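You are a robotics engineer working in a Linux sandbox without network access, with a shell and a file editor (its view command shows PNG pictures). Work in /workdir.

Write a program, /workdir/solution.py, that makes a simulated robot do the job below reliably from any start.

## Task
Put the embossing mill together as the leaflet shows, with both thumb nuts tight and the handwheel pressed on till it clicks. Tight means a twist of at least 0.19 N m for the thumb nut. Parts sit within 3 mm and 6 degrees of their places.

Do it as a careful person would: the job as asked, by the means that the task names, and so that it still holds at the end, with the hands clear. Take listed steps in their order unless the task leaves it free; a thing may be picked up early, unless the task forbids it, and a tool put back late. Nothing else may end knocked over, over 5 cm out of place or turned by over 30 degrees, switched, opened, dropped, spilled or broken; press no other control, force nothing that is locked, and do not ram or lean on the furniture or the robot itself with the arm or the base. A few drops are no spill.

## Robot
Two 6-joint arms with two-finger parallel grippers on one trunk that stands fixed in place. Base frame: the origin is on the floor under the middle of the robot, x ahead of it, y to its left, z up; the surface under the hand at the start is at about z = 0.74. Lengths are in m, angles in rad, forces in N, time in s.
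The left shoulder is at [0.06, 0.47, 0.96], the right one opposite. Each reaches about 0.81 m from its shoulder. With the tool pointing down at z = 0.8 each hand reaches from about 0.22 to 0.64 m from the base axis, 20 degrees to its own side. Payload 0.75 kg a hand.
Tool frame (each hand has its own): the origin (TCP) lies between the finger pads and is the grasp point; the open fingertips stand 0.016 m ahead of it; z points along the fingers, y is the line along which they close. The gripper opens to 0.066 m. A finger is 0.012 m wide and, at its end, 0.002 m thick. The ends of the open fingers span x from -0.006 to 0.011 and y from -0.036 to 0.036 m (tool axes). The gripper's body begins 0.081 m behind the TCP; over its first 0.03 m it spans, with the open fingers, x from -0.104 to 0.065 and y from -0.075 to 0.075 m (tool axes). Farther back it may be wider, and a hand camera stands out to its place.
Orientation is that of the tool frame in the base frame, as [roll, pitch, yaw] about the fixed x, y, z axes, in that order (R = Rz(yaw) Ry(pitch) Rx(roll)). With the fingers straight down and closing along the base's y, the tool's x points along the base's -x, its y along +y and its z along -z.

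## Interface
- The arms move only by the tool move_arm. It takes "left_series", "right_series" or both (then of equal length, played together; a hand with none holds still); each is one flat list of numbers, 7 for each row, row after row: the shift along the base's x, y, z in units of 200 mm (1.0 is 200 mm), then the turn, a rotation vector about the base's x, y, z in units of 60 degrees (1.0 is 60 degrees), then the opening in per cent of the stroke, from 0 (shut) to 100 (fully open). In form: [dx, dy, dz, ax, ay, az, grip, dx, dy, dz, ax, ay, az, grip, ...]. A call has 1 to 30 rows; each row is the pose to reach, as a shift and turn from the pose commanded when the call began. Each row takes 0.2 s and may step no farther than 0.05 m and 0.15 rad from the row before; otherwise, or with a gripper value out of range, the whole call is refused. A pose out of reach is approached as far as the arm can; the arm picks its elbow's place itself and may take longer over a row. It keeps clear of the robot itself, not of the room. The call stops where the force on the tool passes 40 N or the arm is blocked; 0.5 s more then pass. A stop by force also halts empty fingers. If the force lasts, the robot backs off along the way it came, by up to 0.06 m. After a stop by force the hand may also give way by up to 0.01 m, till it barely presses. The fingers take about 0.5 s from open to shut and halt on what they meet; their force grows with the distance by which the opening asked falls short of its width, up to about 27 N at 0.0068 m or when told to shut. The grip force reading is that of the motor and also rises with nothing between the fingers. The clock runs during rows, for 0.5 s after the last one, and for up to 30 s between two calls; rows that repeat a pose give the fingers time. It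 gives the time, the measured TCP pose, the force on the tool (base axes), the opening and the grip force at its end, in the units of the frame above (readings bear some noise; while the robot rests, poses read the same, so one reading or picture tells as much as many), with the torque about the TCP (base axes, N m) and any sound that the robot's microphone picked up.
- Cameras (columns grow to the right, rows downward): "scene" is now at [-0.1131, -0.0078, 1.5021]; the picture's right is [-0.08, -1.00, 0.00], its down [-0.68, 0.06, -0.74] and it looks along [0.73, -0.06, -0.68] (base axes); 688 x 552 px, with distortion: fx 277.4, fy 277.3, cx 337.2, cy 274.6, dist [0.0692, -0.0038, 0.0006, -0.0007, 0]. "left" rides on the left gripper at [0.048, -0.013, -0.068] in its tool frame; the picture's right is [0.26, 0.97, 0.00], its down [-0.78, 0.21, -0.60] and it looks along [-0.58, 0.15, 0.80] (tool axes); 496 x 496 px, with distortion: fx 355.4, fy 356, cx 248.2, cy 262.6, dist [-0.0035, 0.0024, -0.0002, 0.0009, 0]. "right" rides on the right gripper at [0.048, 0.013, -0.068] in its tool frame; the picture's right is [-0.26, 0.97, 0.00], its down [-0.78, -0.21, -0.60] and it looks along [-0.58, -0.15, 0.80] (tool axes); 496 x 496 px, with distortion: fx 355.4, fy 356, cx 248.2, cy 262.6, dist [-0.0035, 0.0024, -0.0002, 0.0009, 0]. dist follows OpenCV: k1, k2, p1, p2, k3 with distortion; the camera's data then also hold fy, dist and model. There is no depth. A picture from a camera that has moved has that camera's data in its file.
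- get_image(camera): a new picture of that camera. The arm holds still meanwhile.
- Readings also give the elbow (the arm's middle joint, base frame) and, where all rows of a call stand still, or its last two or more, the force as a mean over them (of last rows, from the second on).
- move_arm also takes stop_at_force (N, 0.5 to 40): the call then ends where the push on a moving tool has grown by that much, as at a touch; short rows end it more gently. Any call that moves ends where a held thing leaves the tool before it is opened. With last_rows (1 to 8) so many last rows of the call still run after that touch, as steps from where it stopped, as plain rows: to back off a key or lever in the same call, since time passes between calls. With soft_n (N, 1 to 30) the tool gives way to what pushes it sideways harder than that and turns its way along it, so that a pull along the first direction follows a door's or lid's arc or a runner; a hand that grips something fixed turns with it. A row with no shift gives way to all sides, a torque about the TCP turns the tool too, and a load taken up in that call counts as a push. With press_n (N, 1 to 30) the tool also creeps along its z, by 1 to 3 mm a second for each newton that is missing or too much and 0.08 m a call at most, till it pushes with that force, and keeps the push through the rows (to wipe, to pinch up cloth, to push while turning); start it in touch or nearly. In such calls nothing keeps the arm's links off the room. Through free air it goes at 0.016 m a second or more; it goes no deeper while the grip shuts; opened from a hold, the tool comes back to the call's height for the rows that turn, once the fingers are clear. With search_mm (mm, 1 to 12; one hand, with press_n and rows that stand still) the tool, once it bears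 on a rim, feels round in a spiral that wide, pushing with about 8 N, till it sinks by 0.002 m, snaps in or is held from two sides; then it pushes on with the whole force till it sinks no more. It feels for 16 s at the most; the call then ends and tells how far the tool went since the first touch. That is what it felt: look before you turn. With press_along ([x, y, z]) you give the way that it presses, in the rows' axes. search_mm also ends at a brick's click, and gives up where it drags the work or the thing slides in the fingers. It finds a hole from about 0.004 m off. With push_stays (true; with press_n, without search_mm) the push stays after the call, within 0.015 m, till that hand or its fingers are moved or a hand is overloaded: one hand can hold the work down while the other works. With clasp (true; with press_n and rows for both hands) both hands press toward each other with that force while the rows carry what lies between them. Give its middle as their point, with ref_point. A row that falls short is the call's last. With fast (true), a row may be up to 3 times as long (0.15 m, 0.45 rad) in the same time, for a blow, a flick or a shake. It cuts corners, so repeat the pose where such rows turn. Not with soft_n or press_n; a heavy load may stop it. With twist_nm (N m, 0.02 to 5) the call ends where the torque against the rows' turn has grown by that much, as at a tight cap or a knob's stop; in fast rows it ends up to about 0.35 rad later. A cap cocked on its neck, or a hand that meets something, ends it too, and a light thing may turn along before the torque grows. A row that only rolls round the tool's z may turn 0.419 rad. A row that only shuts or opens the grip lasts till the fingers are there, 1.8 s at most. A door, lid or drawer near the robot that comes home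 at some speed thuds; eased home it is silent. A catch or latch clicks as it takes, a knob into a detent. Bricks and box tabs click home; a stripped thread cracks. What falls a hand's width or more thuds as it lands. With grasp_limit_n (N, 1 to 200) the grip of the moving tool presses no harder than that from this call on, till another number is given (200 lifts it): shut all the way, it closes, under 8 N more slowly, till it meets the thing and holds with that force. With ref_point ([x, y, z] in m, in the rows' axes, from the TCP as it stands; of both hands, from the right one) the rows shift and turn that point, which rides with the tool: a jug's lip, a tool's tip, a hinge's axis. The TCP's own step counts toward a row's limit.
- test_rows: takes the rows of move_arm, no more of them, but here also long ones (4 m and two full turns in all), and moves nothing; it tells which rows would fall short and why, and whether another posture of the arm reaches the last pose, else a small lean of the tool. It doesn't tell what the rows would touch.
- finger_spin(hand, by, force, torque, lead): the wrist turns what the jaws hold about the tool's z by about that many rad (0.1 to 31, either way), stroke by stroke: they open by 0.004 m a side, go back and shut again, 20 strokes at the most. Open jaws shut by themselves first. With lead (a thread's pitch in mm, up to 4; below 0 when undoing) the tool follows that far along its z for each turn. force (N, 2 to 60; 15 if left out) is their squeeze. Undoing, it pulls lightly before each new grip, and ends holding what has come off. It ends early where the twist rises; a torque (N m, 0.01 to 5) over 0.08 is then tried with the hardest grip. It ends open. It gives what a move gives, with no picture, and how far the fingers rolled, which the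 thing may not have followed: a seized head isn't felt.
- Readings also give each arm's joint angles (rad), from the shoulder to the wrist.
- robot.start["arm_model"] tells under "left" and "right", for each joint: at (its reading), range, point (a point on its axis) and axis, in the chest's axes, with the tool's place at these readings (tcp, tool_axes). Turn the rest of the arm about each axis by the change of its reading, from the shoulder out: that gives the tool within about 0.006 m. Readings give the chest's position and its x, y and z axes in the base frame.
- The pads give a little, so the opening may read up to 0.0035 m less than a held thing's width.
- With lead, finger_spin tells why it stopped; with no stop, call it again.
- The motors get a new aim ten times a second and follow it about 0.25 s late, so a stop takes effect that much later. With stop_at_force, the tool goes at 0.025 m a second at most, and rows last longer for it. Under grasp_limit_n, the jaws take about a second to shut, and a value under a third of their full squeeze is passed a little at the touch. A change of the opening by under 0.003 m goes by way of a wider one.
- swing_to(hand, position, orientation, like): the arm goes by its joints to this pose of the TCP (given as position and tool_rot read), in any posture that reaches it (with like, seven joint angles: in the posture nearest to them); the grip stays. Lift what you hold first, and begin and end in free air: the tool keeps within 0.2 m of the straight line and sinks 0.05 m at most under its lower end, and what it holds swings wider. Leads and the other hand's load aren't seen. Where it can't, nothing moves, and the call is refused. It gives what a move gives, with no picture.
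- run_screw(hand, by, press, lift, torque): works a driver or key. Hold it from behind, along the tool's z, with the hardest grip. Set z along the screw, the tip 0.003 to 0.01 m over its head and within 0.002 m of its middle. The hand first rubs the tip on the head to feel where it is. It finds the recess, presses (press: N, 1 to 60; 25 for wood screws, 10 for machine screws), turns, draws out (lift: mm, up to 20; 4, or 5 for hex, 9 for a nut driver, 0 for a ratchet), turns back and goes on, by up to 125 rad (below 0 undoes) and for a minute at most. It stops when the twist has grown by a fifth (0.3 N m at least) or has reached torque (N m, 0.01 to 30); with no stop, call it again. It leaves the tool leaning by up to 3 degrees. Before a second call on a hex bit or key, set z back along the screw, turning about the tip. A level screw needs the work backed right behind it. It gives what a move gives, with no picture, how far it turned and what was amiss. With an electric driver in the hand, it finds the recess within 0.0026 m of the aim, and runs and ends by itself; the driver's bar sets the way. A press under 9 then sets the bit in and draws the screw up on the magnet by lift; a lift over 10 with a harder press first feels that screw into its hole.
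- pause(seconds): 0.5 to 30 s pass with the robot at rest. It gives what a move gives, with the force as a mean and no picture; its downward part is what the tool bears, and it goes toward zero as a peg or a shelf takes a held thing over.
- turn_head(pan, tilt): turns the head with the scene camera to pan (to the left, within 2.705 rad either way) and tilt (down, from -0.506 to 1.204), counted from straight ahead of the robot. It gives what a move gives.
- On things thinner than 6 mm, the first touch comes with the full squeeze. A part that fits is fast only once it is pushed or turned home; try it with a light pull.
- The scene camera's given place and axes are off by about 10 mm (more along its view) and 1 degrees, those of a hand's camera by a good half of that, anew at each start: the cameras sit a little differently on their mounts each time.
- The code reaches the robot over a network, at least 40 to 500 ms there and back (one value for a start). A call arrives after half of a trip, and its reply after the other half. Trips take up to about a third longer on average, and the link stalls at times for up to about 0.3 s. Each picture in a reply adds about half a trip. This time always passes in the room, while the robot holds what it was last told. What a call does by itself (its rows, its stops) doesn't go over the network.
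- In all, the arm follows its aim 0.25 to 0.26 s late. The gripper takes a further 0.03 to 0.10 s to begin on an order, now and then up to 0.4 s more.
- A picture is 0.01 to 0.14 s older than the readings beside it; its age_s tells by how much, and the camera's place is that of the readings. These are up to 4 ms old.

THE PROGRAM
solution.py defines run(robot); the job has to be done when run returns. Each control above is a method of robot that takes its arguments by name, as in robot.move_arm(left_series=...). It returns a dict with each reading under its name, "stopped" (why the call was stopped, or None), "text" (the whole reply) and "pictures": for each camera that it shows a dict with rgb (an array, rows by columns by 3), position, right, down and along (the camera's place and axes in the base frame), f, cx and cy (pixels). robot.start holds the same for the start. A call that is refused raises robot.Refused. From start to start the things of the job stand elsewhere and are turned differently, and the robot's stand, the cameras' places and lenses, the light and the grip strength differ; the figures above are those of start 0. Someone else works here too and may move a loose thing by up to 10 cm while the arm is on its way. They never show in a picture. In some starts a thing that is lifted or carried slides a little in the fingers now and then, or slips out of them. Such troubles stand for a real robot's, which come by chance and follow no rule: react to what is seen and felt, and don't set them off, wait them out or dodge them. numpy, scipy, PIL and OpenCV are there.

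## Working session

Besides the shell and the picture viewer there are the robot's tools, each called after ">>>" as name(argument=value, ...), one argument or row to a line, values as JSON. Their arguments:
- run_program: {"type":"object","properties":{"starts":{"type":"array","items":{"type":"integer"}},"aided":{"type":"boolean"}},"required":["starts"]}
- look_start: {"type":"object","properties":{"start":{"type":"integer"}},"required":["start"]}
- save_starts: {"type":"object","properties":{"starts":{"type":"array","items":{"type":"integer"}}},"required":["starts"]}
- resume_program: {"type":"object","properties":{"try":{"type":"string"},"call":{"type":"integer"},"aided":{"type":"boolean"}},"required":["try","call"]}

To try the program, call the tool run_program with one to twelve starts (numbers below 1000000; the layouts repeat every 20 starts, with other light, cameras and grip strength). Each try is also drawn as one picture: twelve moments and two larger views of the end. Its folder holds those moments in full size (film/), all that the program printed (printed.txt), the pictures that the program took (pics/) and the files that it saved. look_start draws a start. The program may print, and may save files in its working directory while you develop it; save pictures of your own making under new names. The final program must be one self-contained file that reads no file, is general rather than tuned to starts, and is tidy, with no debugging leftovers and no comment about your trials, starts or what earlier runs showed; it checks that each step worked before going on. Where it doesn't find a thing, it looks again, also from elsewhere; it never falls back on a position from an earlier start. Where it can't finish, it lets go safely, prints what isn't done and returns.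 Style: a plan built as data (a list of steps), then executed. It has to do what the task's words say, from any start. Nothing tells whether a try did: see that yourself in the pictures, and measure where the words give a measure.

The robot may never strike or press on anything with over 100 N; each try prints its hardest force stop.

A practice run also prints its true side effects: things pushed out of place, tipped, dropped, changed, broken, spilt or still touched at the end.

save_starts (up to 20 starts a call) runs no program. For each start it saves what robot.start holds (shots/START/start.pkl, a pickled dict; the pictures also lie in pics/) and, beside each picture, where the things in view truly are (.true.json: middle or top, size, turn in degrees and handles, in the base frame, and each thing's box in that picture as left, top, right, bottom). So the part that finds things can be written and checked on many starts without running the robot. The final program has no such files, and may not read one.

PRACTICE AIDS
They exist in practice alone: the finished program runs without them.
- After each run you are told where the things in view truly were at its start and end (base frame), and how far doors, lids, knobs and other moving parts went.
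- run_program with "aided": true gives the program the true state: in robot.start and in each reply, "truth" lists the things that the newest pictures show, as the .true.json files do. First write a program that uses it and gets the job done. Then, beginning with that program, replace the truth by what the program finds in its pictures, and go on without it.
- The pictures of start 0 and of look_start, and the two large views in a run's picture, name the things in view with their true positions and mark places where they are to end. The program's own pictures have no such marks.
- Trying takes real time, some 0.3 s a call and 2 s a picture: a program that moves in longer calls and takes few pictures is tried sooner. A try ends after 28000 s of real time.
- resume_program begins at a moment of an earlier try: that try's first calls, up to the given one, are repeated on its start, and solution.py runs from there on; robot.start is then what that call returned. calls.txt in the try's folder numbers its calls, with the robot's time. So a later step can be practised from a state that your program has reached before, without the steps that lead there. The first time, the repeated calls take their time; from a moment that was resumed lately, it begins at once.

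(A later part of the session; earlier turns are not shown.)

```bash
cd /workdir && cat src/c_models.py
```

```text
# ---------------------------------------------------------------- the mill and the hand

GREEN, STEEL, BRONZE, BLACK, BRASS, WHITE, RED, FINGER, GUARD = range(1, 10)
SIGNS = (-1, 1)
TABLE = 740.0           # height of the work surface
HOUSING, POST, POST_TOP, STUD_TOP = 55.0, 22.0, 96.0, 116.0     # x of the housings, y of studs and dowels
PILLAR = (17.0, 50.0)
PAD = 3.4               # the middle of the finger pads, along the tool's x


def frame_shape():
    """The frame: x runs along the rollers to the handwheel's side, the studs stand at +y."""
    s = Shape(2.5)
    s.box((-74.3, 74.3), (-85.1, 85.1), (2.8, 13.9), GREEN)
    for sx in SIGNS:
        x = sx * HOUSING
        xs = (x - 6.95, x + 6.95)
        s.box(xs, (-32, 32), (13.9, 35), GREEN)
        for sy in SIGNS:
            s.box(xs, (sy * 5.4, sy * 32), (35, 45), GREEN)
            s.box(xs, (sy * 10.4, sy * 32), (45, 93), GREEN)
            s.box(xs, (sy * 10.4, sy * 32), (93, POST_TOP), GREEN, top=(xs, (sy * 12.3, sy * 32)))
            pillar = np.array([sx * PILLAR[0], sy * PILLAR[1], 0])
            s.lathe(pillar, EZ, [(13.9, 8.1), (48, 8.1)], GREEN)
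            s.lathe(pillar, EZ, [(48, 2.9), (52, 2.9), (54, 1.6)], STEEL)
        s.lathe(np.array([x, -POST, 0]), EZ, [(POST_TOP, 2.9), (102.5, 2.9), (105, 1.6)], STEEL)
        s.lathe(np.array([x, POST, 0]), EZ, [(POST_TOP, 2.9), (115, 2.9), (STUD_TOP, 2.2)], STEEL)
    return s.done()


def slider_shape(height, stuff):
    """The four flanges with which a bearing or a block rides on its housing."""
    s = Shape()
    for sx in SIGNS:
        for sy in SIGNS:
            xs, ys = (sx * 7.35, sx * 10.25), (sy * 7.6, sy * 14.95)
            s.box(xs, ys, (3, height), stuff)
            s.box((sx * 9, sx * 10.25), ys, (0, 3), stuff, top=(xs, ys))
    return s


def bearing_shape():
    s, xs = slider_shape(27, BRONZE), (-7.35, 7.35)
    s.box(xs, (-9.95, 9.95), (0, 22), BRONZE)
    for sy in SIGNS:
        s.box(xs, (sy * 5.3, sy * 9.95), (22, 25), BRONZE)
        s.box(xs, (sy * 5.3, sy * 9.95), (25, 27), BRONZE, top=(xs, (sy * 7, sy * 9.95)))
    return s.done()


def block_shape():
    s, xs = slider_shape(23.2, BLACK), (-7.35, 7.35)
    s.box(xs, (-9.95, 9.95), (5.3, 23.2), BLACK)
    for sy in SIGNS:
        s.box(xs, (sy * 5.3, sy * 9.95), (1, 5.3), BLACK)
    return s.done()


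def plate_shape(x, y, corner, holes, radius, stuff, bevel=0.0):
    s, faces = Shape(), []
    for z, less in ((0, 0), (8, bevel)):
        a, b = x - less, y - less
        half = [(a, b - corner), (a - corner, b), (corner - a, b), (-a, b - corner)]
        faces.append([(sign * u, sign * v, z) for sign in SIGNS for u, v in half])
        for hole in holes:
            s.circle((*hole, z), EZ, radius + less, mark=True)
    s.loft(*faces, stuff)
    return s.done()


def nut_shape():
    s = Shape(1.2)
    s.lathe(np.zeros(3), EZ, [(0, 7), (4, 7), (4, 12.1), (15, 12.1)], BRASS)
    for z in (0, 15):
        s.circle((0, 0, z), EZ, 3.2, mark=True)
    return s.done()


def roller_shape(stuff, long_end):
    s = Shape(1.5)
    s.lathe(np.zeros(3), EX, [(-42.5, 15.93), (42.5, 15.93)], stuff)
    collar, short = [(42.5, 7), (46, 7), (47, 6), (47, 5)], [(63.4, 5), (64, 4.4)]
    s.lathe(np.zeros(3), -EX, collar + short, STEEL)
    s.lathe(np.zeros(3), EX, collar + ([(68, 5), (68, 4), (81.2, 4), (84, 2.5)] if long_end else short), STEEL)
    return s.done()


def wheel_shape():
    """The handwheel: its hub's face is at x = 0."""
    s = Shape()
    s.lathe(np.zeros(3), EX, [(0, 9.55), (5.2, 9.55), (5.2, 25.85), (21.4, 25.85)], RED)
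    s.circle((0, 0, 0), EX, 4.1, mark=True)
    return s.done()


@cache
def finger_shape(width, margin=0.0):
    """Both fingers at an opening, in the tool frame; with a margin they only serve to mask the view."""
    s = Shape(1.5)
    for side in SIGNS:
        def section(z, x0, x1, y0, y1):
            ys = side * (width / 2 + y0 - margin), side * (width / 2 + y1 + margin)
            return np.array([(x0 - margin, ys[0], z), (x1 + margin, ys[0], z),
                             (x1 + margin, ys[1], z), (x0 - margin, ys[1], z)])
        tip, waist = section(16 + margin, -1.6, 8.4, 0.15, 1.85), section(-35, -19.5, 18.7, 4.95, 23.75)
        knuckle, root = section(-45, -23, 26, 5.5, 26), section(-81, -23, 20, 8, 27)
        s.loft(tip, waist, GUARD if margin else FINGER, edges=False)
        s.loft(waist, knuckle, GUARD, edges=False)
        s.loft(knuckle, root, GUARD, edges=False)
        for i in range(4):
            s.line(tip[i - 1], tip[i])
            s.line(tip[i], tip[i] + 0.85 * (waist[i] - tip[i]))
    return s.done()


@cache
def hand_shape(width):
    """The whole hand, for keeping it clear of things."""
    s, fingers = Shape(4.0), finger_shape(width)
    for corners in fingers.corners:
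        s.loft(corners[:4], corners[4:], GUARD)
    s.box((-26, 26), (-75, 75), (-112, -81), GUARD)
    s.box((-60, 30), (-40, 40), (-200, -108), GUARD)
    s.box((-104, -56), (-23, 23), (-140, -86), GUARD)
    s.box((26, 65), (-25, 25), (-90, -65), GUARD)
    return s.done()


@dataclass(eq=False)
class Kind:
    """A kind of part.  Its origin is at the middle of its foot, or on its axis."""
    name: str
    shape: Shape
    stuff: int
    twins: list                 # turns that leave the part looking and working the same
    rests: list                 # the ways in which it can lie on a level surface
    grips: list = ()            # (tool pose in the part's frame, opening when shut on it, cost)
    axis: np.ndarray = None     # the axis of a round part
    holes: np.ndarray = None    # the line from one hole of a plate to the other
    flip: np.ndarray = None     # a turn that leaves the part looking much the same, though it is not

    def __post_init__(self):
        self.corners = np.concatenate(self.shape.corners)
        self.body = [c for c, stuff in zip(self.shape.corners, self.shape.stuff) if stuff == self.stuff]
        body = np.concatenate(self.body)
        self.middle = (body.min(0) + body.max(0)) / 2

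    def foot(self, T):
        return apply(T, self.corners)[:, 2].min()

    def nearest(self, T, wanted):
        """Of the poses that mean the same as T, the one that is turned most like wanted."""
        best = max((T @ twin for twin in self.twins), key=lambda U: np.trace(U[:3, :3].T @ wanted[:3, :3]))
        if self.axis is not None:
            best = best @ turn(self.axis, np.degrees(rotvec(inv(best) @ wanted) @ self.axis))
        return best


def grip(point, closing, lean=0.0, depth=0.0):
    """The tool coming from above, with a point of the part between the fingertips, depth behind their ends."""
    down = pose(axes=np.array([np.cross(closing, -EZ), closing, -EZ]).T)
    return shift(*point) @ down @ turn(EY, lean) @ shift(-PAD, 0, depth - 16)


def about(point, axis, degrees):
    return shift(*point) @ turn(axis, degrees) @ shift(*-np.array(point))


SAME = np.eye(4)
HALF_TURN = [SAME, turn(EZ, 180)]
SPINS = range(0, 360, 10)
ON_ANY_FACE = [SAME, turn(EX, 90), turn(EY, 90), turn(EX, 180)]
LEANS = (0, -10, 10, -20, 20, -30, 30)


def slider_grips(z):
    return [(grip((0, y, z), EX, lean), 20.2, abs(lean) / 10 + (y > 0)) for y in (-11.3, 11.3) for lean in LEANS]


def roller_grips():
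    return [(grip((x, 0, 0), side * EY, lean, 4), 30.8, abs(lean) / 15 + abs(x) / 3)
            for x in (0, -8, 8) for side in SIGNS for lean in (0, -10, 10, -15, 15, -30, 30)]


FRAME = Kind('mill frame', frame_shape(), GREEN, [SAME], [SAME])
RUBBER_ROLLER = Kind('rubber roller', roller_shape(BLACK, False), BLACK,
                     [turn(EX, a) @ half for a in SPINS for half in HALF_TURN], [SAME], roller_grips(), axis=EX)
BRASS_ROLLER = Kind('brass roller', roller_shape(BRASS, True), BRASS,
                    [turn(EX, a) for a in SPINS], [SAME], roller_grips(), axis=EX, flip=turn(EZ, 180))
BEARING = Kind('bronze bearing', bearing_shape(), BRONZE, HALF_TURN, ON_ANY_FACE, slider_grips(18),
               flip=about((0, 0, 13.5), EX, 180))
BLOCK = Kind('pressure block', block_shape(), BLACK, HALF_TURN, ON_ANY_FACE, slider_grips(16),
             flip=about((0, 0, 11.6), EX, 180))
BAR = Kind('clamp bar', plate_shape(7.9, 32, 2, [(0, -POST), (0, POST)], 3.25, STEEL, 0.3), STEEL, HALF_TURN, [SAME],
           [(grip((0, 11, 2.5), side * EX, lean), 15.5, abs(lean) / 10) for side in SIGNS for lean in LEANS],
           holes=2 * POST * EY)
NUT = Kind('thumb nut', nut_shape(), BRASS, [turn(EZ, a) for a in SPINS], [SAME],
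           [(grip((0, 0, 5), EX, lean), 23.5, abs(lean) / 10) for lean in (0, -10, 10, -20, 20, -30, 30, -40, 40)],
           axis=EZ, flip=about((0, 0, 9.5), EX, 180))
FEED_TABLE = Kind('feed table', plate_shape(29, 28, 1.6, [(-PILLAR[0], 0), (PILLAR[0], 0)], 3.1, WHITE), WHITE,
                  HALF_TURN, [SAME], [(grip((0, y, 2.5), EX, lean), 57.7, abs(lean) / 10 + abs(y))
                                      for y in (0, -5, 5) for lean in range(-25, 26, 5)], holes=2 * PILLAR[0] * EX)
WHEEL = Kind('handwheel', wheel_shape(), RED, [turn(EX, a) for a in SPINS], [SAME, turn(EY, 90), turn(EY, -90)],
             [(grip((13.3, 0, 0), -EY, lean, 7), 50.3, abs(lean) / 15) for lean in LEANS],
             axis=EX, flip=about((13.3, 0, 0), EZ, 180))
```

```bash
cd /workdir && cat src/d_fitting.py src/e_finding.py
```

```text
# ---------------------------------------------------------------- fitting models to pictures

@dataclass
class Fit:
    pose: np.ndarray
    cov: np.ndarray
    score: float        # share of the expected edges that the picture shows
    evidence: float     # edges shown, less those missed; it tells poses apart that show different edges


class Picture:
    """One picture, with its camera's pose and the solids that ride in front of the camera."""

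    BINS = 8

    def __init__(self, data, camera=None, fingers=(), white=None):
        self.rgb = np.asarray(data['rgb'])
        self.size = np.array(self.rgb.shape[1::-1])
        self.focal = np.array([data['f'], data.get('fy', data['f'])])
        self.centre = np.array([data['cx'], data['cy']])
        self.dist = np.array(data.get('dist', np.zeros(5)), float)
        self.camera = self.reported(data) if camera is None else camera
        self.fingers, self.white = list(fingers), white
        self.smooth = cv2.GaussianBlur(self.rgb.astype(np.float32), (0, 0), 0.9)
        mixed = self.smooth @ np.array([[0.4, 1.5, 0], [0.4, -1.5, 1.2], [0.2, 0, -1.2]], np.float32)
        self.dx, self.dy = (cv2.Sobel(mixed, -1, a, 1 - a, scale=0.125) for a in (1, 0))
        self.level = 1.2 + 0.022 * cv2.GaussianBlur(mixed[..., 0], (0, 0), 3)
        self._maps = {}

    @staticmethod
    def reported(data):
        axes = np.array([data['right'], data['down'], data['along']]).T
        return pose(np.array(data['position']) * 1000, Rotation.from_matrix(axes).as_matrix())

    @property
    def eye(self):
        return self.camera[:3, 3]

    def project(self, points):
        c = apply(inv(self.camera), points)
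        x, y = np.moveaxis(np.clip(c[..., :2] / np.maximum(c[..., 2:], 1e-3), -3, 3), -1, 0)
        k1, k2, p1, p2, k3 = self.dist
        r = x * x + y * y
        radial = 1 + np.minimum(r, 4) * (k1 + np.minimum(r, 4) * (k2 + r * k3))
        return self.centre + self.focal * np.stack([x * radial + 2 * p1 * x * y + p2 * (r + 2 * x * x),
                                                    y * radial + 2 * p2 * x * y + p1 * (r + 2 * y * y)], -1)

    def rays(self, pixels):
        flat = ((np.array(pixels, float).reshape(-1, 1, 2) - self.centre) / self.focal)
        flat = cv2.undistortPoints(flat, np.eye(3), self.dist)[:, 0]
        return unit(np.c_[flat, np.ones(len(flat))] @ self.camera[:3, :3].T)

    def on_plane(self, pixels, z):
        rays = self.rays(pixels)
        return self.eye + rays * (z - self.eye[2]) / np.minimum(rays[:, 2:], -1e-3)

    def inside(self, pixels, margin=3):
        return ((pixels > margin) & (pixels < self.size - 1 - margin)).all(-1)

    @staticmethod
    def sample(image, pixels):
        pixels = np.asarray(pixels, np.float32)
        return cv2.remap(image, pixels[..., 0], pixels[..., 1], cv2.INTER_LINEAR, borderMode=cv2.BORDER_REPLICATE)

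    def edge_maps(self, blur):
        """For each edge direction, how near each pixel is to such an edge."""
        if blur not in self._maps:
            xx, xy, yy = ((a * b).sum(-1) for a, b in ((self.dx, self.dx), (self.dx, self.dy), (self.dy, self.dy)))
            disc = cv2.getStructuringElement(cv2.MORPH_ELLIPSE, (2 * (blur // 2) + 1,) * 2)
            maps = []
            for phase in np.arange(self.BINS) * np.pi / self.BINS:
                c, s = np.cos(phase), np.sin(phase)
                across = c * c * xx + 2 * c * s * xy + s * s * yy
                strength = np.maximum(across - 3 * (xx + yy - across), 0).astype(np.float32)
                near = cv2.GaussianBlur(cv2.dilate(strength / (strength + self.level ** 2), disc), (0, 0), blur / 2)
                near -= 0.5 * cv2.blur(near, (4 * blur + 5,) * 2)
                near[[0, -1], :] = near[:, [0, -1]] = 0.15
                maps.append(near)
            self._maps[blur] = np.array(maps)
        return self._maps[blur]


class Edges:
    """The edge points of a shape that a picture should show."""

    def __init__(self, picture, shape, T, others=(), limit=700):
        self.picture = picture
        points, tangents, marks = shape.outline(apply(inv(T), picture.eye))
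        world = apply(T, points)
        pixels = picture.project(world)
        along = picture.project(world + 0.1 * tangents @ T[:3, :3].T) - pixels
        distance = np.linalg.norm(world - picture.eye, axis=1)
        density = np.linalg.norm(along, axis=1) * 10 * distance / picture.focal[0]
        keep = np.nonzero(picture.inside(pixels) & (density > 0.25) & (distance > 20))[0]
        keep = keep[np.linspace(0, len(keep) - 1, min(len(keep), 3 * limit)).astype(int)]
        self.points, self.tangents, self.weight = points[:0], tangents[:0], np.zeros(0)
        if len(keep) == 0:
            return
        bodies = [(shape, T)] + list(others) + picture.fingers
        keep = keep[cast(bodies, picture.eye, picture.rays(pixels[keep]))[0] > distance[keep] - 1.0]
        if len(keep) == 0:
            return
        normals = unit(along[keep] @ [[0, 1], [-1, 0]])
        (d0, s0, n0), (d1, s1, n1) = (cast(bodies, picture.eye, picture.rays(pixels[keep] + k * normals))
                                      for k in (-1.6, 1.6))
        step = np.abs(np.minimum(d0, 1e4) - np.minimum(d1, 1e4))
        weight = np.select([marks[keep] | (s0 != s1), (n0 * n1).sum(1) < 0.8, step > 6], [1.0, 0.6, 0.3], 0.0)
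        weight *= (np.minimum(d0, d1) > distance[keep] - 15) & (s0 != GUARD) & (s1 != GUARD)
        self.index = keep[weight > 0]
        self.points, self.tangents = points[self.index], tangents[self.index]
        self.weight = (weight * np.minimum(density[keep], 1))[weight > 0]
        self.sides = np.c_[s0, s1][weight > 0]

    def linearise(self, T):
        """Pixels, normals in the picture, and how the pixels move with a twist of T."""
        project, arm = self.picture.project, self.points @ T[:3, :3].T
        world = arm + T[:3, 3]
        pixels = project(world)
        rate = np.stack([project(world + 0.05 * e) - pixels for e in np.eye(3)], -1) * 20
        normals = unit(np.einsum('nij,nj->ni', rate, self.tangents @ T[:3, :3].T) @ [[0, 1], [-1, 0]])
        return pixels, normals, np.concatenate([rate, np.cross(arm[:, None], rate)], -1)

    def match(self, pixels, normals, reach):
        """The offset of the likeliest edge along each normal, and how clear that edge is."""
        picture = self.picture
        offsets = np.arange(-np.ceil(2 * reach + 1), np.ceil(2 * reach + 1) + 0.1, 0.5)
        line = pixels[:, None] + offsets[:, None] * normals[:, None]
        tangents = (normals @ [[0, -1], [1, 0]])[:, None]
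        dx, dy = (sum(picture.sample(d, line + k * tangents) for k in (-1.5, 0, 1.5)) / 3
                  for d in (picture.dx, picture.dy))
        nx, ny = normals[:, 0, None, None], normals[:, 1, None, None]
        across, along = ((dx * nx + dy * ny) ** 2).sum(-1), ((dy * nx - dx * ny) ** 2).sum(-1)
        strength = np.maximum(across - 2 * along, 0)
        clear = strength / (strength + picture.sample(picture.level, pixels[:, None]) ** 2)
        peak = np.zeros_like(clear)
        peak[:, 1:-1] = (across[:, 1:-1] >= across[:, :-2]) & (across[:, 1:-1] > across[:, 2:])
        best = (peak * clear * strength ** 0.15 * np.exp(-0.5 * (offsets / reach) ** 2)).argmax(1)
        best, rows = np.clip(best, 1, len(offsets) - 2), np.arange(len(best))
        a, b, c = (np.sqrt(across[rows, best + k]) for k in (-1, 0, 1))
        between = np.clip(0.5 * (a - c) / np.minimum(a - 2 * b + c, -1e-6), -1, 1)
        return offsets[best] + 0.5 * between, (clear * peak)[rows, best]

    def refine(self, T, prior, information, reaches):
        """Robust least squares of the pose against the picture's edges and the prior."""
        for reach in reaches:
            pixels, normals, rate = self.linearise(T)
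            offset, clear = self.match(pixels, normals, reach)
            J = np.einsum('ni,nik->nk', normals, rate)
            step = np.zeros(6)
            for _ in range(3):
                agree = 1 / (1 + ((offset - J @ step) / (0.6 * reach)) ** 2) ** 2
                w = self.weight * clear * agree * 0.35
                H = information + J.T @ (J * w[:, None])
                step = np.linalg.solve(H, J.T @ (w * offset) + information @ difference(prior, T))
            T = nudged(T, step)
        shown = clear * np.exp(-0.5 * ((offset - J @ step) / 0.9) ** 2)
        return Fit(T, np.linalg.inv(H), float(shown @ self.weight / (self.weight.sum() + 8)),
                   float((shown - 0.3) @ self.weight))

    def search(self, T, cov, keep=5):
        """Likely poses within the prior's spread, by a random search over blurred edge maps."""
        rng = np.random.default_rng(0)
        pixels, normals, rate = self.linearise(T)
        root = np.linalg.cholesky(cov)
        some = rng.choice(len(pixels), min(len(pixels), 220), replace=False, p=self.weight / self.weight.sum())
        pixels, normals, weight = pixels[some], normals[some], self.weight[some] / self.weight[some].sum()
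        rate = (rate[some] @ root).reshape(-1, 6)
        bins = np.round(np.arctan2(normals[:, 1], normals[:, 0]) * Picture.BINS / np.pi).astype(int) % Picture.BINS
        metric = rate.T @ rate / len(some)

        def rate_all(guesses, blur):
            at = (guesses @ rate.T).astype(np.float32).reshape(len(guesses), -1, 2) + (pixels + 0.5).astype(np.float32)
            at = np.clip(at.astype(np.int32), 0, self.picture.size - 1)
            return self.picture.edge_maps(blur)[bins, at[..., 1], at[..., 0]] @ weight - 0.004 * (guesses ** 2).sum(1)

        def best_apart(guesses, scores, count, gap):
            chosen = []
            while len(chosen) < count and np.isfinite(scores.max()):
                chosen.append(guesses[scores.argmax()])
                away = guesses - chosen[-1]
                scores = np.where(((away @ metric) * away).sum(1) < gap ** 2, -np.inf, scores)
            return np.array(chosen)

        guesses = rng.normal(size=(int(np.clip(12 * np.trace(metric), 300, 6000)), 6)) * 1.2
        guesses = best_apart(guesses, rate_all(guesses, 8), 4 * keep, 7)
        for blur, stride, count in ((8, 4.0, 3 * keep), (4, 2.5, 3 * keep), (4, 1.6, 2 * keep), (2, 1.2, keep)):
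            steps = rng.normal(size=(len(guesses), 90, 6)) @ np.linalg.cholesky(
                np.linalg.inv(metric / stride ** 2 + 2 * np.eye(6))).T
            guesses = np.r_[guesses, (guesses[:, None] + steps).reshape(-1, 6)]
            guesses = best_apart(guesses, rate_all(guesses, blur), count, blur + 1)
        return [nudged(T, root @ g) for g in guesses]


def fit(picture, shape, prior, cov, others=(), keep=5):
    """The pose of a shape in a picture, given a prior pose and its covariance."""
    edges = Edges(picture, shape, prior, others)
    if len(edges.points) < 15:
        return Fit(prior, cov, 0.0, -np.inf)
    information = np.linalg.inv(cov)

    def merit(found):
        off = difference(found.pose, prior)
        return found.score - 0.003 * off @ information @ off

    fits = []
    for start in [prior] + edges.search(prior, cov, keep):
        fits.append(edges.refine(start, prior, information, (3, 2, 1.5, 1.2)))
    results = []
    for found in sorted(fits, key=merit)[-2:]:
        for reaches in ((2.5, 1.8, 1.3), (1.3, 1.0, 1.0)):
            edges = Edges(picture, shape, found.pose, others)
            found = (edges.refine(found.pose, prior, information, reaches) if len(edges.points) >= 15
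                     else Fit(prior, cov, 0.0, -np.inf))
        results.append(found)
    return max(results, key=merit)


# ---------------------------------------------------------------- finding things by colour

def silhouette(picture, solids, T):
    mask = np.zeros(picture.size[::-1], np.uint8)
    for corners in solids:
        pixels = picture.project(apply(T, corners))
        cv2.fillConvexPoly(mask, cv2.convexHull(np.round(pixels).astype(np.int32)), 1)
    return mask


def materials(picture):
    """The likely stuff at each pixel, and its brightness against the table's."""
    level = np.log((picture.smooth + 6) / (picture.white + 6))
    warm, yellow, light = level[..., 0] - level[..., 1], level[..., 1] - level[..., 2], level[..., 1]
    around = cv2.morphologyEx(light.astype(np.float32), cv2.MORPH_CLOSE, np.ones((61, 61)))
    dark = (light < -0.8) | (light < np.minimum(around - 0.4, -0.4))
    stuff = np.select([(warm < -0.09) & (np.abs(yellow) < 0.15) & (light < -0.2),
                       (warm > 0.42) & (yellow < 0.55 * warm),
                       (warm > 0.29) & (yellow > 0.38) & (warm > 0.48 * yellow),
                       (yellow > 0.44) & (warm > 0.1),
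                       (np.abs(warm) < 0.15) & (np.abs(yellow) < 0.2) & dark,
                       (np.abs(warm) < 0.1) & (np.abs(yellow) < 0.14)],
                      [GREEN, RED, BRONZE, BRASS, BLACK, WHITE], 0)
    for shape, T in picture.fingers:
        stuff[cv2.dilate(silhouette(picture, shape.corners, T), np.ones((5, 5))) > 0] = GUARD
    return stuff, light


def on_bench(point):
    return 190 < point[0] < 790 and abs(point[1]) < 560


def blob_guesses(picture, kind, stuff):
    """For each patch of the kind's colour, the lying poses whose outlines cover it best."""
    mask = np.isin(stuff, (BRONZE, BRASS) if kind.stuff in (BRONZE, BRASS) else kind.stuff)
    mask = cv2.morphologyEx(mask.astype(np.uint8), cv2.MORPH_CLOSE, np.ones((3, 3)))
    mask = cv2.morphologyEx(mask, cv2.MORPH_OPEN, np.ones((3, 3)))
    count, labels, stats, centres = cv2.connectedComponentsWithStats(mask)
    free = (stuff != GUARD).astype(np.uint8)

    def laid(axes, pixel):
        T = pose(axes=axes)
        height = apply(T, kind.middle)[2] - kind.foot(T)
        rise = -0.25 * height if kind.stuff == GREEN else 7
        return pose(picture.on_plane(pixel, TABLE + height + rise)[0] - axes @ kind.middle, axes)

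    for label in range(1, count):
        blob, centre, area = (labels == label).astype(np.uint8), centres[label], stats[label, cv2.CC_STAT_AREA]
        T = laid(np.eye(3), centre)
        if (area < 40 or not on_bench(T[:3, 3]) or (stuff[blob > 0] == kind.stuff).mean() < 0.3
                or not 0.3 < area / (silhouette(picture, kind.body, T).sum() + 1) < 2.2):
            continue
        rated = []
        for rest in kind.rests:
            tried = []
            for yaw in range(0, 360, 12):
                axes = (turn(EZ, yaw) @ rest)[:3, :3]
                if any(np.trace(kind.nearest(pose(axes=axes), U)[:3, :3].T @ U[:3, :3]) > 2.999 for U in tried):
                    continue
                tried.append(pose(axes=axes))
                drawn = cv2.moments(silhouette(picture, kind.body, laid(axes, centre)) & free, True)
                if drawn['m00']:
                    T = laid(axes, 2 * centre - np.array([drawn['m10'], drawn['m01']]) / drawn['m00'])
                    drawn = silhouette(picture, kind.body, T) & free
                    overlap = cv2.countNonZero(drawn & blob) / cv2.countNonZero(drawn | blob)
                    rated.append((overlap + 0.03 * (rest is SAME), T))
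        guesses = []
        for overlap, T in sorted(rated, key=lambda r: -r[0]):
            apart = [np.linalg.norm(rotvec(inv(kind.nearest(T, U)) @ U)) for U in guesses]
            if overlap > 0.45 and min(apart, default=1) > 0.35 and len(guesses) < 1 + len(kind.rests):
                guesses.append(T)
        yield guesses


def hole_guesses(picture, kind, stuff, light):
    """Poses of a plate, from pairs of dark spots in a grey surface that lie as far apart as its holes."""
    size = 2 * int(5.5 * picture.focal[0] / (picture.eye[2] - TABLE)) + 1
    spots = cv2.morphologyEx(light.astype(np.float32), cv2.MORPH_BLACKHAT,
                             cv2.getStructuringElement(cv2.MORPH_ELLIPSE, (size, size)))
    _, _, stats, centres = cv2.connectedComponentsWithStats((spots > 0.33).astype(np.uint8))
    grey = cv2.blur((stuff == WHITE).astype(np.float32), (size, size))
    holes = [picture.on_plane(c, TABLE + 18)[0] for c, (_, _, w, h, area) in zip(centres, stats)
             if max(w, h) < 1.3 * size and area > 0.03 * size ** 2 and grey[int(c[1]), int(c[0])] > 0.4]
    for a, b in combinations([hole for hole in holes if on_bench(hole)], 2):
        between = picture.project(a + np.linspace(0.25, 0.75, 7)[:, None] * (b - a)).astype(int)
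        if (abs(np.linalg.norm(b - a) / np.linalg.norm(kind.holes) - 1) < 0.12
                and (stuff[between[:, 1], between[:, 0]] == WHITE).mean() > 0.6):
            yaw = np.degrees(np.arctan2(*(b - a)[1::-1]) - np.arctan2(*kind.holes[1::-1]))
            yield [shift(*(a + b) / 2 - 8 * EZ) @ turn(EZ, yaw)]


def right_way_round(picture, kind, found, others):
    """The fit, or that of the flipped part if the picture speaks for it."""
    if kind.flip is None:
        return found
    rival = fit(picture, kind.shape, found.pose @ kind.flip, spread(1, 1), others, keep=2)
    overturning = 0.015 * (found.pose[2, 2] - rival.pose[2, 2])
    return rival if rival.evidence > 1.08 * found.evidence + 1 and rival.score > found.score + overturning else found


def find(picture, kind, tilt=0.8, others=()):
    """All things of a kind that lie in view; tilt is how well the camera's own tilt is known."""
    stuff, light = materials(picture)
    groups = blob_guesses(picture, kind, stuff) if kind.holes is None else hole_guesses(picture, kind, stuff, light)
    found = []
    for guesses in groups:
        fits = []
        for T in guesses:
            middle = apply(T, kind.middle)
            slide = np.r_[(middle - picture.eye) / (middle[2] - picture.eye[2]), 0, 0, 0]
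            mm, degrees = (10, 9) if kind.stuff == GREEN else (3, 6)
            cov = spread((mm + tilt, mm + tilt, 3), (tilt, tilt, degrees)) + np.outer(slide, slide) * (6 + 2 * tilt) ** 2
            fits.append(fit(picture, kind.shape, T, carried(cov, middle, T[:3, 3]), others))
        best = max(fits, key=lambda f: f.evidence * (1.15 if f.pose[2, 2] > 0.9 else 1), default=None)
        if best and best.score > 0.4 and abs(kind.foot(best.pose) - TABLE - 7) < 22 + 5 * tilt:
            found.append(right_way_round(picture, kind, best, others))
    return sorted(found, key=lambda f: -f.score)
```

```bash
cd /workdir && cat src/f_arm.py src/g_planning.py
```

```text
# ---------------------------------------------------------------- the arms

SHOULDERS = {'left': np.array([60.0, 470.0, 960.0]), 'right': np.array([60.0, -470.0, 960.0])}
UPPER_ARM, FOREARM, HAND = np.array([59.6, 0.0, 300.0]), 300.0, 199.8
LOWER = np.array([-2.9, -1.7, 0.5, -2.2, 0.3, -2.97])       # the joint ranges that are used
UPPER = np.array([2.9, 1.18, 3.0, 2.2, 2.13, 2.97])
MOUNTS = {'left': pose((47.7, -12.4, -68.2), rotation((-0.5439, -0.4185, 1.264))),
          'right': pose((47.6, 12.7, -67.1), rotation((-0.4483, -0.5822, 1.7591)))}
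DOWN = turn(EY, 180)
STROKE = 66.0
SKY = TABLE + 140       # above this height the hands travel freely


class Trouble(Exception):
    """Something did not go as meant, and has to be tried anew."""


class Lost(Trouble):
    """A part is not where it was put, so that its step has to begin again."""


def about_y(a):
    return np.array([[np.cos(a), 0, np.sin(a)], [0, 1, 0], [-np.sin(a), 0, np.cos(a)]])


def about_z(a):
    return np.array([[np.cos(a), -np.sin(a), 0], [np.sin(a), np.cos(a), 0], [0, 0, 1]])


def forward(side, q):
    upper = about_z(q[0]) @ about_y(q[1])
    fore = upper @ about_y(q[2])
    axes = fore @ about_z(q[3]) @ about_y(q[4]) @ about_z(q[5])
    return pose(SHOULDERS[side] + upper @ UPPER_ARM + FOREARM * fore[:, 2] + HAND * axes[:, 2], axes)


def inverse(side, T):
    wrist = T[:3, 3] - HAND * T[:3, 2] - SHOULDERS[side]
    upper, crook = np.linalg.norm(UPPER_ARM), np.arctan2(UPPER_ARM[0], UPPER_ARM[2])
    bend = np.arccos(np.clip((wrist @ wrist - upper ** 2 - FOREARM ** 2) / (2 * upper * FOREARM), -1, 1))
    pan = np.arctan2(wrist[1], wrist[0])
    lift = (np.arctan2(np.hypot(*wrist[:2]), wrist[2])
            - np.arctan2(FOREARM * np.sin(bend), upper + FOREARM * np.cos(bend)))
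    M = (about_z(pan) @ about_y(lift + bend)).T @ T[:3, :3]
    return np.array([pan, lift - crook, bend + crook, np.arctan2(M[1, 2], M[0, 2]),
                     np.arccos(np.clip(M[2, 2], -1, 1)), np.arctan2(M[2, 1], -M[2, 0])])


def jacobian(side, q):
    T = forward(side, q)
    return np.array([difference(forward(side, q + 1e-5 * e), T) for e in np.eye(6)]).T * 1e5


class Arm:
    """One arm.  Joint angles are as read; the true ones differ by the offsets.

    A joint comes to rest sag beyond its command, and trails it by up to its friction band.
    """

    BAND = np.array([2, 14, 4.5, 2.5, 2.5, 3]) * 1e-3

    def __init__(self, robot, side):
        self.robot, self.side = robot, side
        self.offsets, self.mount, self.white = np.zeros(6), MOUNTS[side], None
        self.sag, self.slack = np.array([0, 0.02, 0.01, 0, 0, 0]), np.zeros(6)
        self.opening = self.gripped = STROKE    # the opening asked for, and the one at which the fingers last shut
        self.held, self.hold = None, None       # the thing in the hand, and its pose in the tool frame
        self.clicks = 0                         # how often something was heard to click home
        self.read(robot.start)
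        self.command, self.adrift = self.joints - self.sag, True

    def read(self, reply):
        sign = -1 if self.side == 'left' else 1
        q = np.array(reply[self.side + '_joint angles'])[[0, 1, 3, 4, 5, 6]] * [sign, 1, 1, sign, 1, sign]
        J = jacobian(self.side, q)[:3]
        miss = np.array(reply[self.side + '_position']) * 1000 - forward(self.side, q)[:3, 3]
        self.joints = q + J.T @ np.linalg.solve(J @ J.T + 1e4 * np.eye(3), miss)
        self.width = reply[self.side + '_grip_width'] * 1000
        self.force = np.array(reply[self.side + '_contact_force'])
        self.reply = reply

    def at(self, q):
        return forward(self.side, q + self.offsets)

    @property
    def tool(self):
        return self.at(self.joints)

    def solve(self, T):
        return inverse(self.side, T) - self.offsets

    def strain(self, T):
        """What a pose costs: nothing in mid range, and infinitely much out of reach."""
        q = self.solve(T)
        margin = np.minimum(q - LOWER, UPPER - q)
        if margin.min() < 0 or q[2] + self.offsets[2] < LOWER[2]:
            return np.inf
        return float((np.maximum(0, 1 - margin / [0.3, 0.2, 0.45, 1.5, 0.5, 0.4]) ** 2).sum() * 4)

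    def picture(self):
        data = self.robot.get_image(camera=self.side)['pictures'][self.side]
        fingers = [(finger_shape(round(self.width, 1), 0.8), self.tool)]
        return Picture(data, self.tool @ self.mount, fingers, self.white)

    # -- moving

    def rows(self, commands):
        start = forward(self.side, self.command)
        twists = [difference(forward(self.side, q), start) for q in commands]
        return [float(v) for t in twists for v in (*t[:3] / 200, *t[3:] / np.radians(60), 100 * self.opening / STROKE)]

    def answered(self, reply, command):
        self.read(reply)
        self.command = command
        self.clicks += any(word in line for line in reply['text'].splitlines() if line.startswith('heard')
                           for word in ('snap', 'click'))
        if reply['stopped']:
            self.command, self.slack, self.adrift = self.joints - self.sag, np.zeros(6), True
            raise Trouble(f'the {self.side} arm was stopped: {reply["stopped"]}')

    def send(self, commands, **options):
        jump = difference(forward(self.side, commands[0]), forward(self.side, self.command))
        count = 1 + int(max(np.linalg.norm(jump[:3]) / 35, np.linalg.norm(jump[3:]) / 0.11))
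        commands = [self.command + (commands[0] - self.command) * i / count for i in range(1, count)] + commands
        for first in range(0, len(commands), 24):
            some = commands[first:first + 24]
            self.answered(self.robot.move_arm(**{self.side + '_series': self.rows(some)}, **options), some[-1])

    def commands(self, path, stride):
        """Commands that lead through the joint path, in steps that make up for sag and friction."""
        q, commands = self.joints, []
        for target in path:
            turned = np.abs(target - q) @ [1, 1, 1, 1, 1, 1]
            between = [self.at(q + t * (target - q)) for t in np.linspace(0, 1, 2 + int(turned / 0.3))]
            steps = np.array([difference(A, B) for A, B in zip(between[1:], between)])
            count = int(np.ceil(len(steps) * max(np.linalg.norm(steps[:, :3], axis=1).max() / stride,
                                                 np.linalg.norm(steps[:, 3:], axis=1).max() / 0.09, 1e-3)))
            for i in range(1, count + 1):
                self.slack = np.clip(self.slack + 14 * (target - q) / count, -0.9 * self.BAND, 0.9 * self.BAND)
                commands.append(q + (target - q) * i / count - self.sag + self.slack)
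            q = target
        return commands

    def follow(self, path, stride=28.0, free=True):
        """Runs through a joint path.  In free air the outcome also corrects the sag."""
        before = path[-2] if len(path) > 1 else self.joints
        commands = self.commands(path, stride)
        self.send(commands + commands[-1:] * (1 + (len(commands) > 4)))
        if free and (self.force[2] > 14 or np.linalg.norm(self.force) > 21):
            raise Trouble(f'the {self.side} hand bears on something')
        if free and self.force[2] < 6:
            moved, lead = self.joints - before, self.command - self.joints
            sliding = moved * np.sign(path[-1] - before) > 0.002 + self.BAND / 2
            self.slack = np.where(sliding, np.sign(moved) * self.BAND, np.clip(lead + self.sag, -self.BAND, self.BAND))
            self.sag = self.slack - lead

    def line(self, T, start=None):
        """The joint path of a straight move."""
        start = self.tool if start is None else start
        twist = difference(T, start)
        count = 1 + int(np.linalg.norm(twist[:3]) / 15)
        path = [self.solve(nudged(start, twist * i / count)) for i in range(1, count + 1)]
        if any(q[2] + self.offsets[2] < 0.3 or (q < LOWER - 0.2).any() or (q > UPPER + 0.07).any() for q in path):
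            raise Trouble(f'the {self.side} arm cannot reach that far')
        return path

    def move(self, T, stride=20.0, free=True):
        self.follow(self.line(T), stride, free)

    def lowest(self, T, width=STROKE):
        points = [apply(T, np.concatenate(hand_shape(round(width)).corners))]
        if self.held:
            points.append(apply(T @ self.hold, self.held.kind.corners))
        return np.concatenate(points)[:, 2].min()

    def raised(self, T):
        """The pose lifted to travelling height, and drawn toward the shoulder if reach calls for it."""
        T = shift(z=max(0, SKY - self.lowest(T))) @ T
        inward = unit((SHOULDERS[self.side] - T[:3, 3]) * [1, 1, 0])
        for _ in range(30):
            if self.solve(T)[2] + min(self.offsets[2], 0) >= LOWER[2]:
                break
            T = shift(*5 * inward) @ T
        return T

    def travel(self, T):
        """Goes to a pose by way of the free air above the bench."""
        if self.adrift:
            self.anchor()
        self.follow([self.solve(U) for U in (self.raised(self.tool), self.raised(T), T)])

    def anchor(self):
        """Rises into free air and sets the robot's commanded pose outright, so that rows count from a known one."""
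        self.follow([self.solve(self.raised(shift(z=10) @ self.tool))], free=False)
        command = self.joints - self.sag
        T = forward(self.side, command)
        self.answered(self.robot.swing_to(hand=self.side, position=(T[:3, 3] / 1000).tolist(),
                                          orientation=Rotation.from_matrix(T[:3, :3]).as_euler('xyz').tolist()), command)
        self.slack, self.adrift = np.zeros(6), False

    def settle(self, T, tolerance=0.4, loose=EZ, tries=5):
        """Brings the tool to a near pose in small steps; along the loose direction it may be farther off."""
        weight = np.zeros((6, 6))
        weight[:3, :3], weight[3:, 3:] = np.eye(3) - 0.72 * np.outer(loose, loose), 35 * np.eye(3)
        for _ in range(tries):
            miss = weight @ difference(T, self.tool)
            if np.linalg.norm(miss) < tolerance:
                break
            if np.linalg.norm(miss) > 2.5:
                self.move(T, stride=8.0)
                continue
            J = weight @ jacobian(self.side, self.joints + self.offsets)
            step = np.linalg.solve(J.T @ J + np.diag((1800 * self.BAND) ** 2 * 10), J.T @ miss)
            self.follow([self.joints + step * (np.abs(step) > 0.0003)])

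    def push(self, vector):
        """Shifts the command, whether the tool can follow or not."""
        self.send([inverse(self.side, shift(*vector) @ forward(self.side, self.command))])

    def creep(self, T, tolerance):
        """Shifts the command step by step, till the tool has come to a near place."""
        for _ in range(8):
            miss = (T - self.tool)[:3, 3]
            if np.linalg.norm(miss) > tolerance:
                self.push(0.7 * miss / max(1, np.linalg.norm(miss) / 3))

    def roll(self, angle):
        """Turns the hand about the line between its pads, till the last joint stands at that angle."""
        start, change = forward(self.side, self.command), angle - self.command[5]
        count = 1 + int(abs(change) / 0.4)
        rows = [float(v) for i in [*range(1, count + 1), count]
                for v in (0, 0, 0, *start[:3, 2] * change * i / count / np.radians(60), 100 * self.opening / STROKE)]
        reply = self.robot.move_arm(**{self.side + '_series': rows}, ref_point=(PAD * start[:3, 0] / 1000).tolist())
        self.answered(reply, inverse(self.side, start @ about(PAD * EX, EZ, np.degrees(change))))

    @property
    def twist(self):
        """The torque with which the tool turns things about its axis, in N m."""
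        return -np.array(self.reply[self.side + '_wrist_torque']) @ self.tool[:3, 2]

    def relax(self):
        """Stops pushing: commands the place where the arm is."""
        self.slack = np.zeros(6)
        count = 2 + int(np.abs(self.joints - self.sag - self.command).max() / 0.02)
        self.send([self.command + t * (self.joints - self.sag - self.command) for t in np.linspace(0, 1, count)[1:]])

    def open(self, width=STROKE):
        self.opening = min(width, STROKE)
        self.send([self.command])

    def shut(self, limit=200):
        self.opening = 0.0
        self.send([self.command], grasp_limit_n=limit)
        self.gripped = self.width


# ---------------------------------------------------------------- choosing grips and views

@dataclass(eq=False)
class Thing:
    kind: Kind
    pose: np.ndarray

    @property
    def body(self):
        return self.kind.shape, self.pose

    @property
    def middle(self):
        return apply(self.pose, self.kind.middle)


@dataclass
class Site:
    """Where a part is to be gripped or let go, and what the hand has to keep clear of there."""
    pose: np.ndarray
    things: list
    floor: float = TABLE
    way: np.ndarray = None      # the direction in which the hand comes and goes; by default its own
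    play: float = 7.0           # how far the fingers stand off the part on each side
    upright: bool = False       # the tool has to stand in line with the part
    twins: list = None          # the part's turns that will do here, if not all of them
    room: float = 0.5           # the least gap that the hand has to keep


@dataclass
class Choice:
    arm: Arm
    grip: np.ndarray
    width: float
    tools: list                 # the tool's pose at each site
    cost: float


def gap(shape, T, things):
    """Roughly the least distance between a shape and the things, up to 10 mm."""
    least, points = 10.0, apply(T, shape.edges[:, :3])
    for thing in things:
        local = apply(inv(thing.pose), points)
        corners = thing.kind.corners
        local = local[((local > corners.min(0) - 10) & (local < corners.max(0) + 10)).all(1)]
        if len(local):
            rim = apply(inv(T) @ thing.pose, thing.kind.shape.edges[::2, :3])
            least = min(least, -thing.kind.shape.depth(local).max(), -shape.depth(rim).max())
    return least


def withdrawn(tool, site, distance):
    return shift(*distance * (-tool[:3, 2] if site.way is None else site.way)) @ tool


def crowding(tool, width, site):
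    """What it costs that the open hand comes near things on its way in and out."""
    hand = hand_shape(round(min(width + 2 * site.play, STROKE)))
    least = 3 + apply(tool, np.concatenate(hand.corners))[:, 2].min() - site.floor
    least = least if least > 3 + site.room else -np.inf
    for distance in (0, 12, 30, 55):
        if least > site.room:
            least = min(least, gap(hand, withdrawn(tool, site, distance), site.things))
    return max(0.0, 8 - least) ** 2 / 10 if least > site.room else np.inf


def choose(arms, kind, sites, grips=None):
    """The arm and grip that serve best at all the sites, or None."""
    options = []
    for arm in arms:
        for hold, width, cost in grips or kind.grips:
            ranked = []
            for site in sites:
                tools = [T for T in (site.pose @ twin @ hold for twin in site.twins or kind.twins)
                         if T[2, 2] < (-0.995 if site.upright else -0.6)]
                costs = [arm.strain(T) + 0.5 * arm.strain(withdrawn(T, site, 25)) + 6 * (1 + T[2, 2])
                         + (abs(arm.solve(T)[5]) if site.upright else 0) for T in tools]
                ranked.append(sorted((r for r in zip(costs, tools) if r[0] < np.inf), key=lambda r: r[0]))
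            if all(ranked):
                options.append((cost + sum(r[0][0] for r in ranked), cost, arm, hold, width, ranked))
    best = None
    for bound, cost, arm, hold, width, ranked in sorted(options, key=lambda option: option[0]):
        if best and bound >= best.cost:
            break
        tools = []
        for site, candidates in zip(sites, ranked):
            least, tool = np.inf, None
            for strain, T in candidates if cost < np.inf else ():
                if strain < least and (total := strain + crowding(T, width, site)) < least:
                    least, tool = total, T
            cost += least
            tools.append(tool)
        if cost < (best.cost if best else np.inf):
            best = Choice(arm, hold, width, tools, cost)
    return best


def view(arm, point, distance, roll=0.0, lean=0.0):
    """A pose from which the hand's camera sees a point above the fingertips, rolled and leaning about as wished."""
    sight = unit(np.array([12.0, 0, 16]) - arm.mount[:3, 3])
    bearing = np.degrees(np.arctan2(*(point - SHOULDERS[arm.side])[1::-1]))
    rated = []
    for r in range(-150, 151, 15):
        for tilt in range(-10, 51, 10):
            T = turn(EZ, bearing) @ turn(EY, -tilt) @ turn(EZ, r) @ DOWN
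            T[:3, 3] = point - apply(T, arm.mount[:3, 3] + distance * sight)
            if arm.lowest(T) > SKY - 5 and T[0, 3] > 240:
                rated.append((arm.strain(T) + abs(r - roll) / 30 + abs(tilt - lean) / 10, T))
    cost, T = min(rated, key=lambda r: r[0], default=(np.inf, None))
    return T if cost < np.inf else None
```

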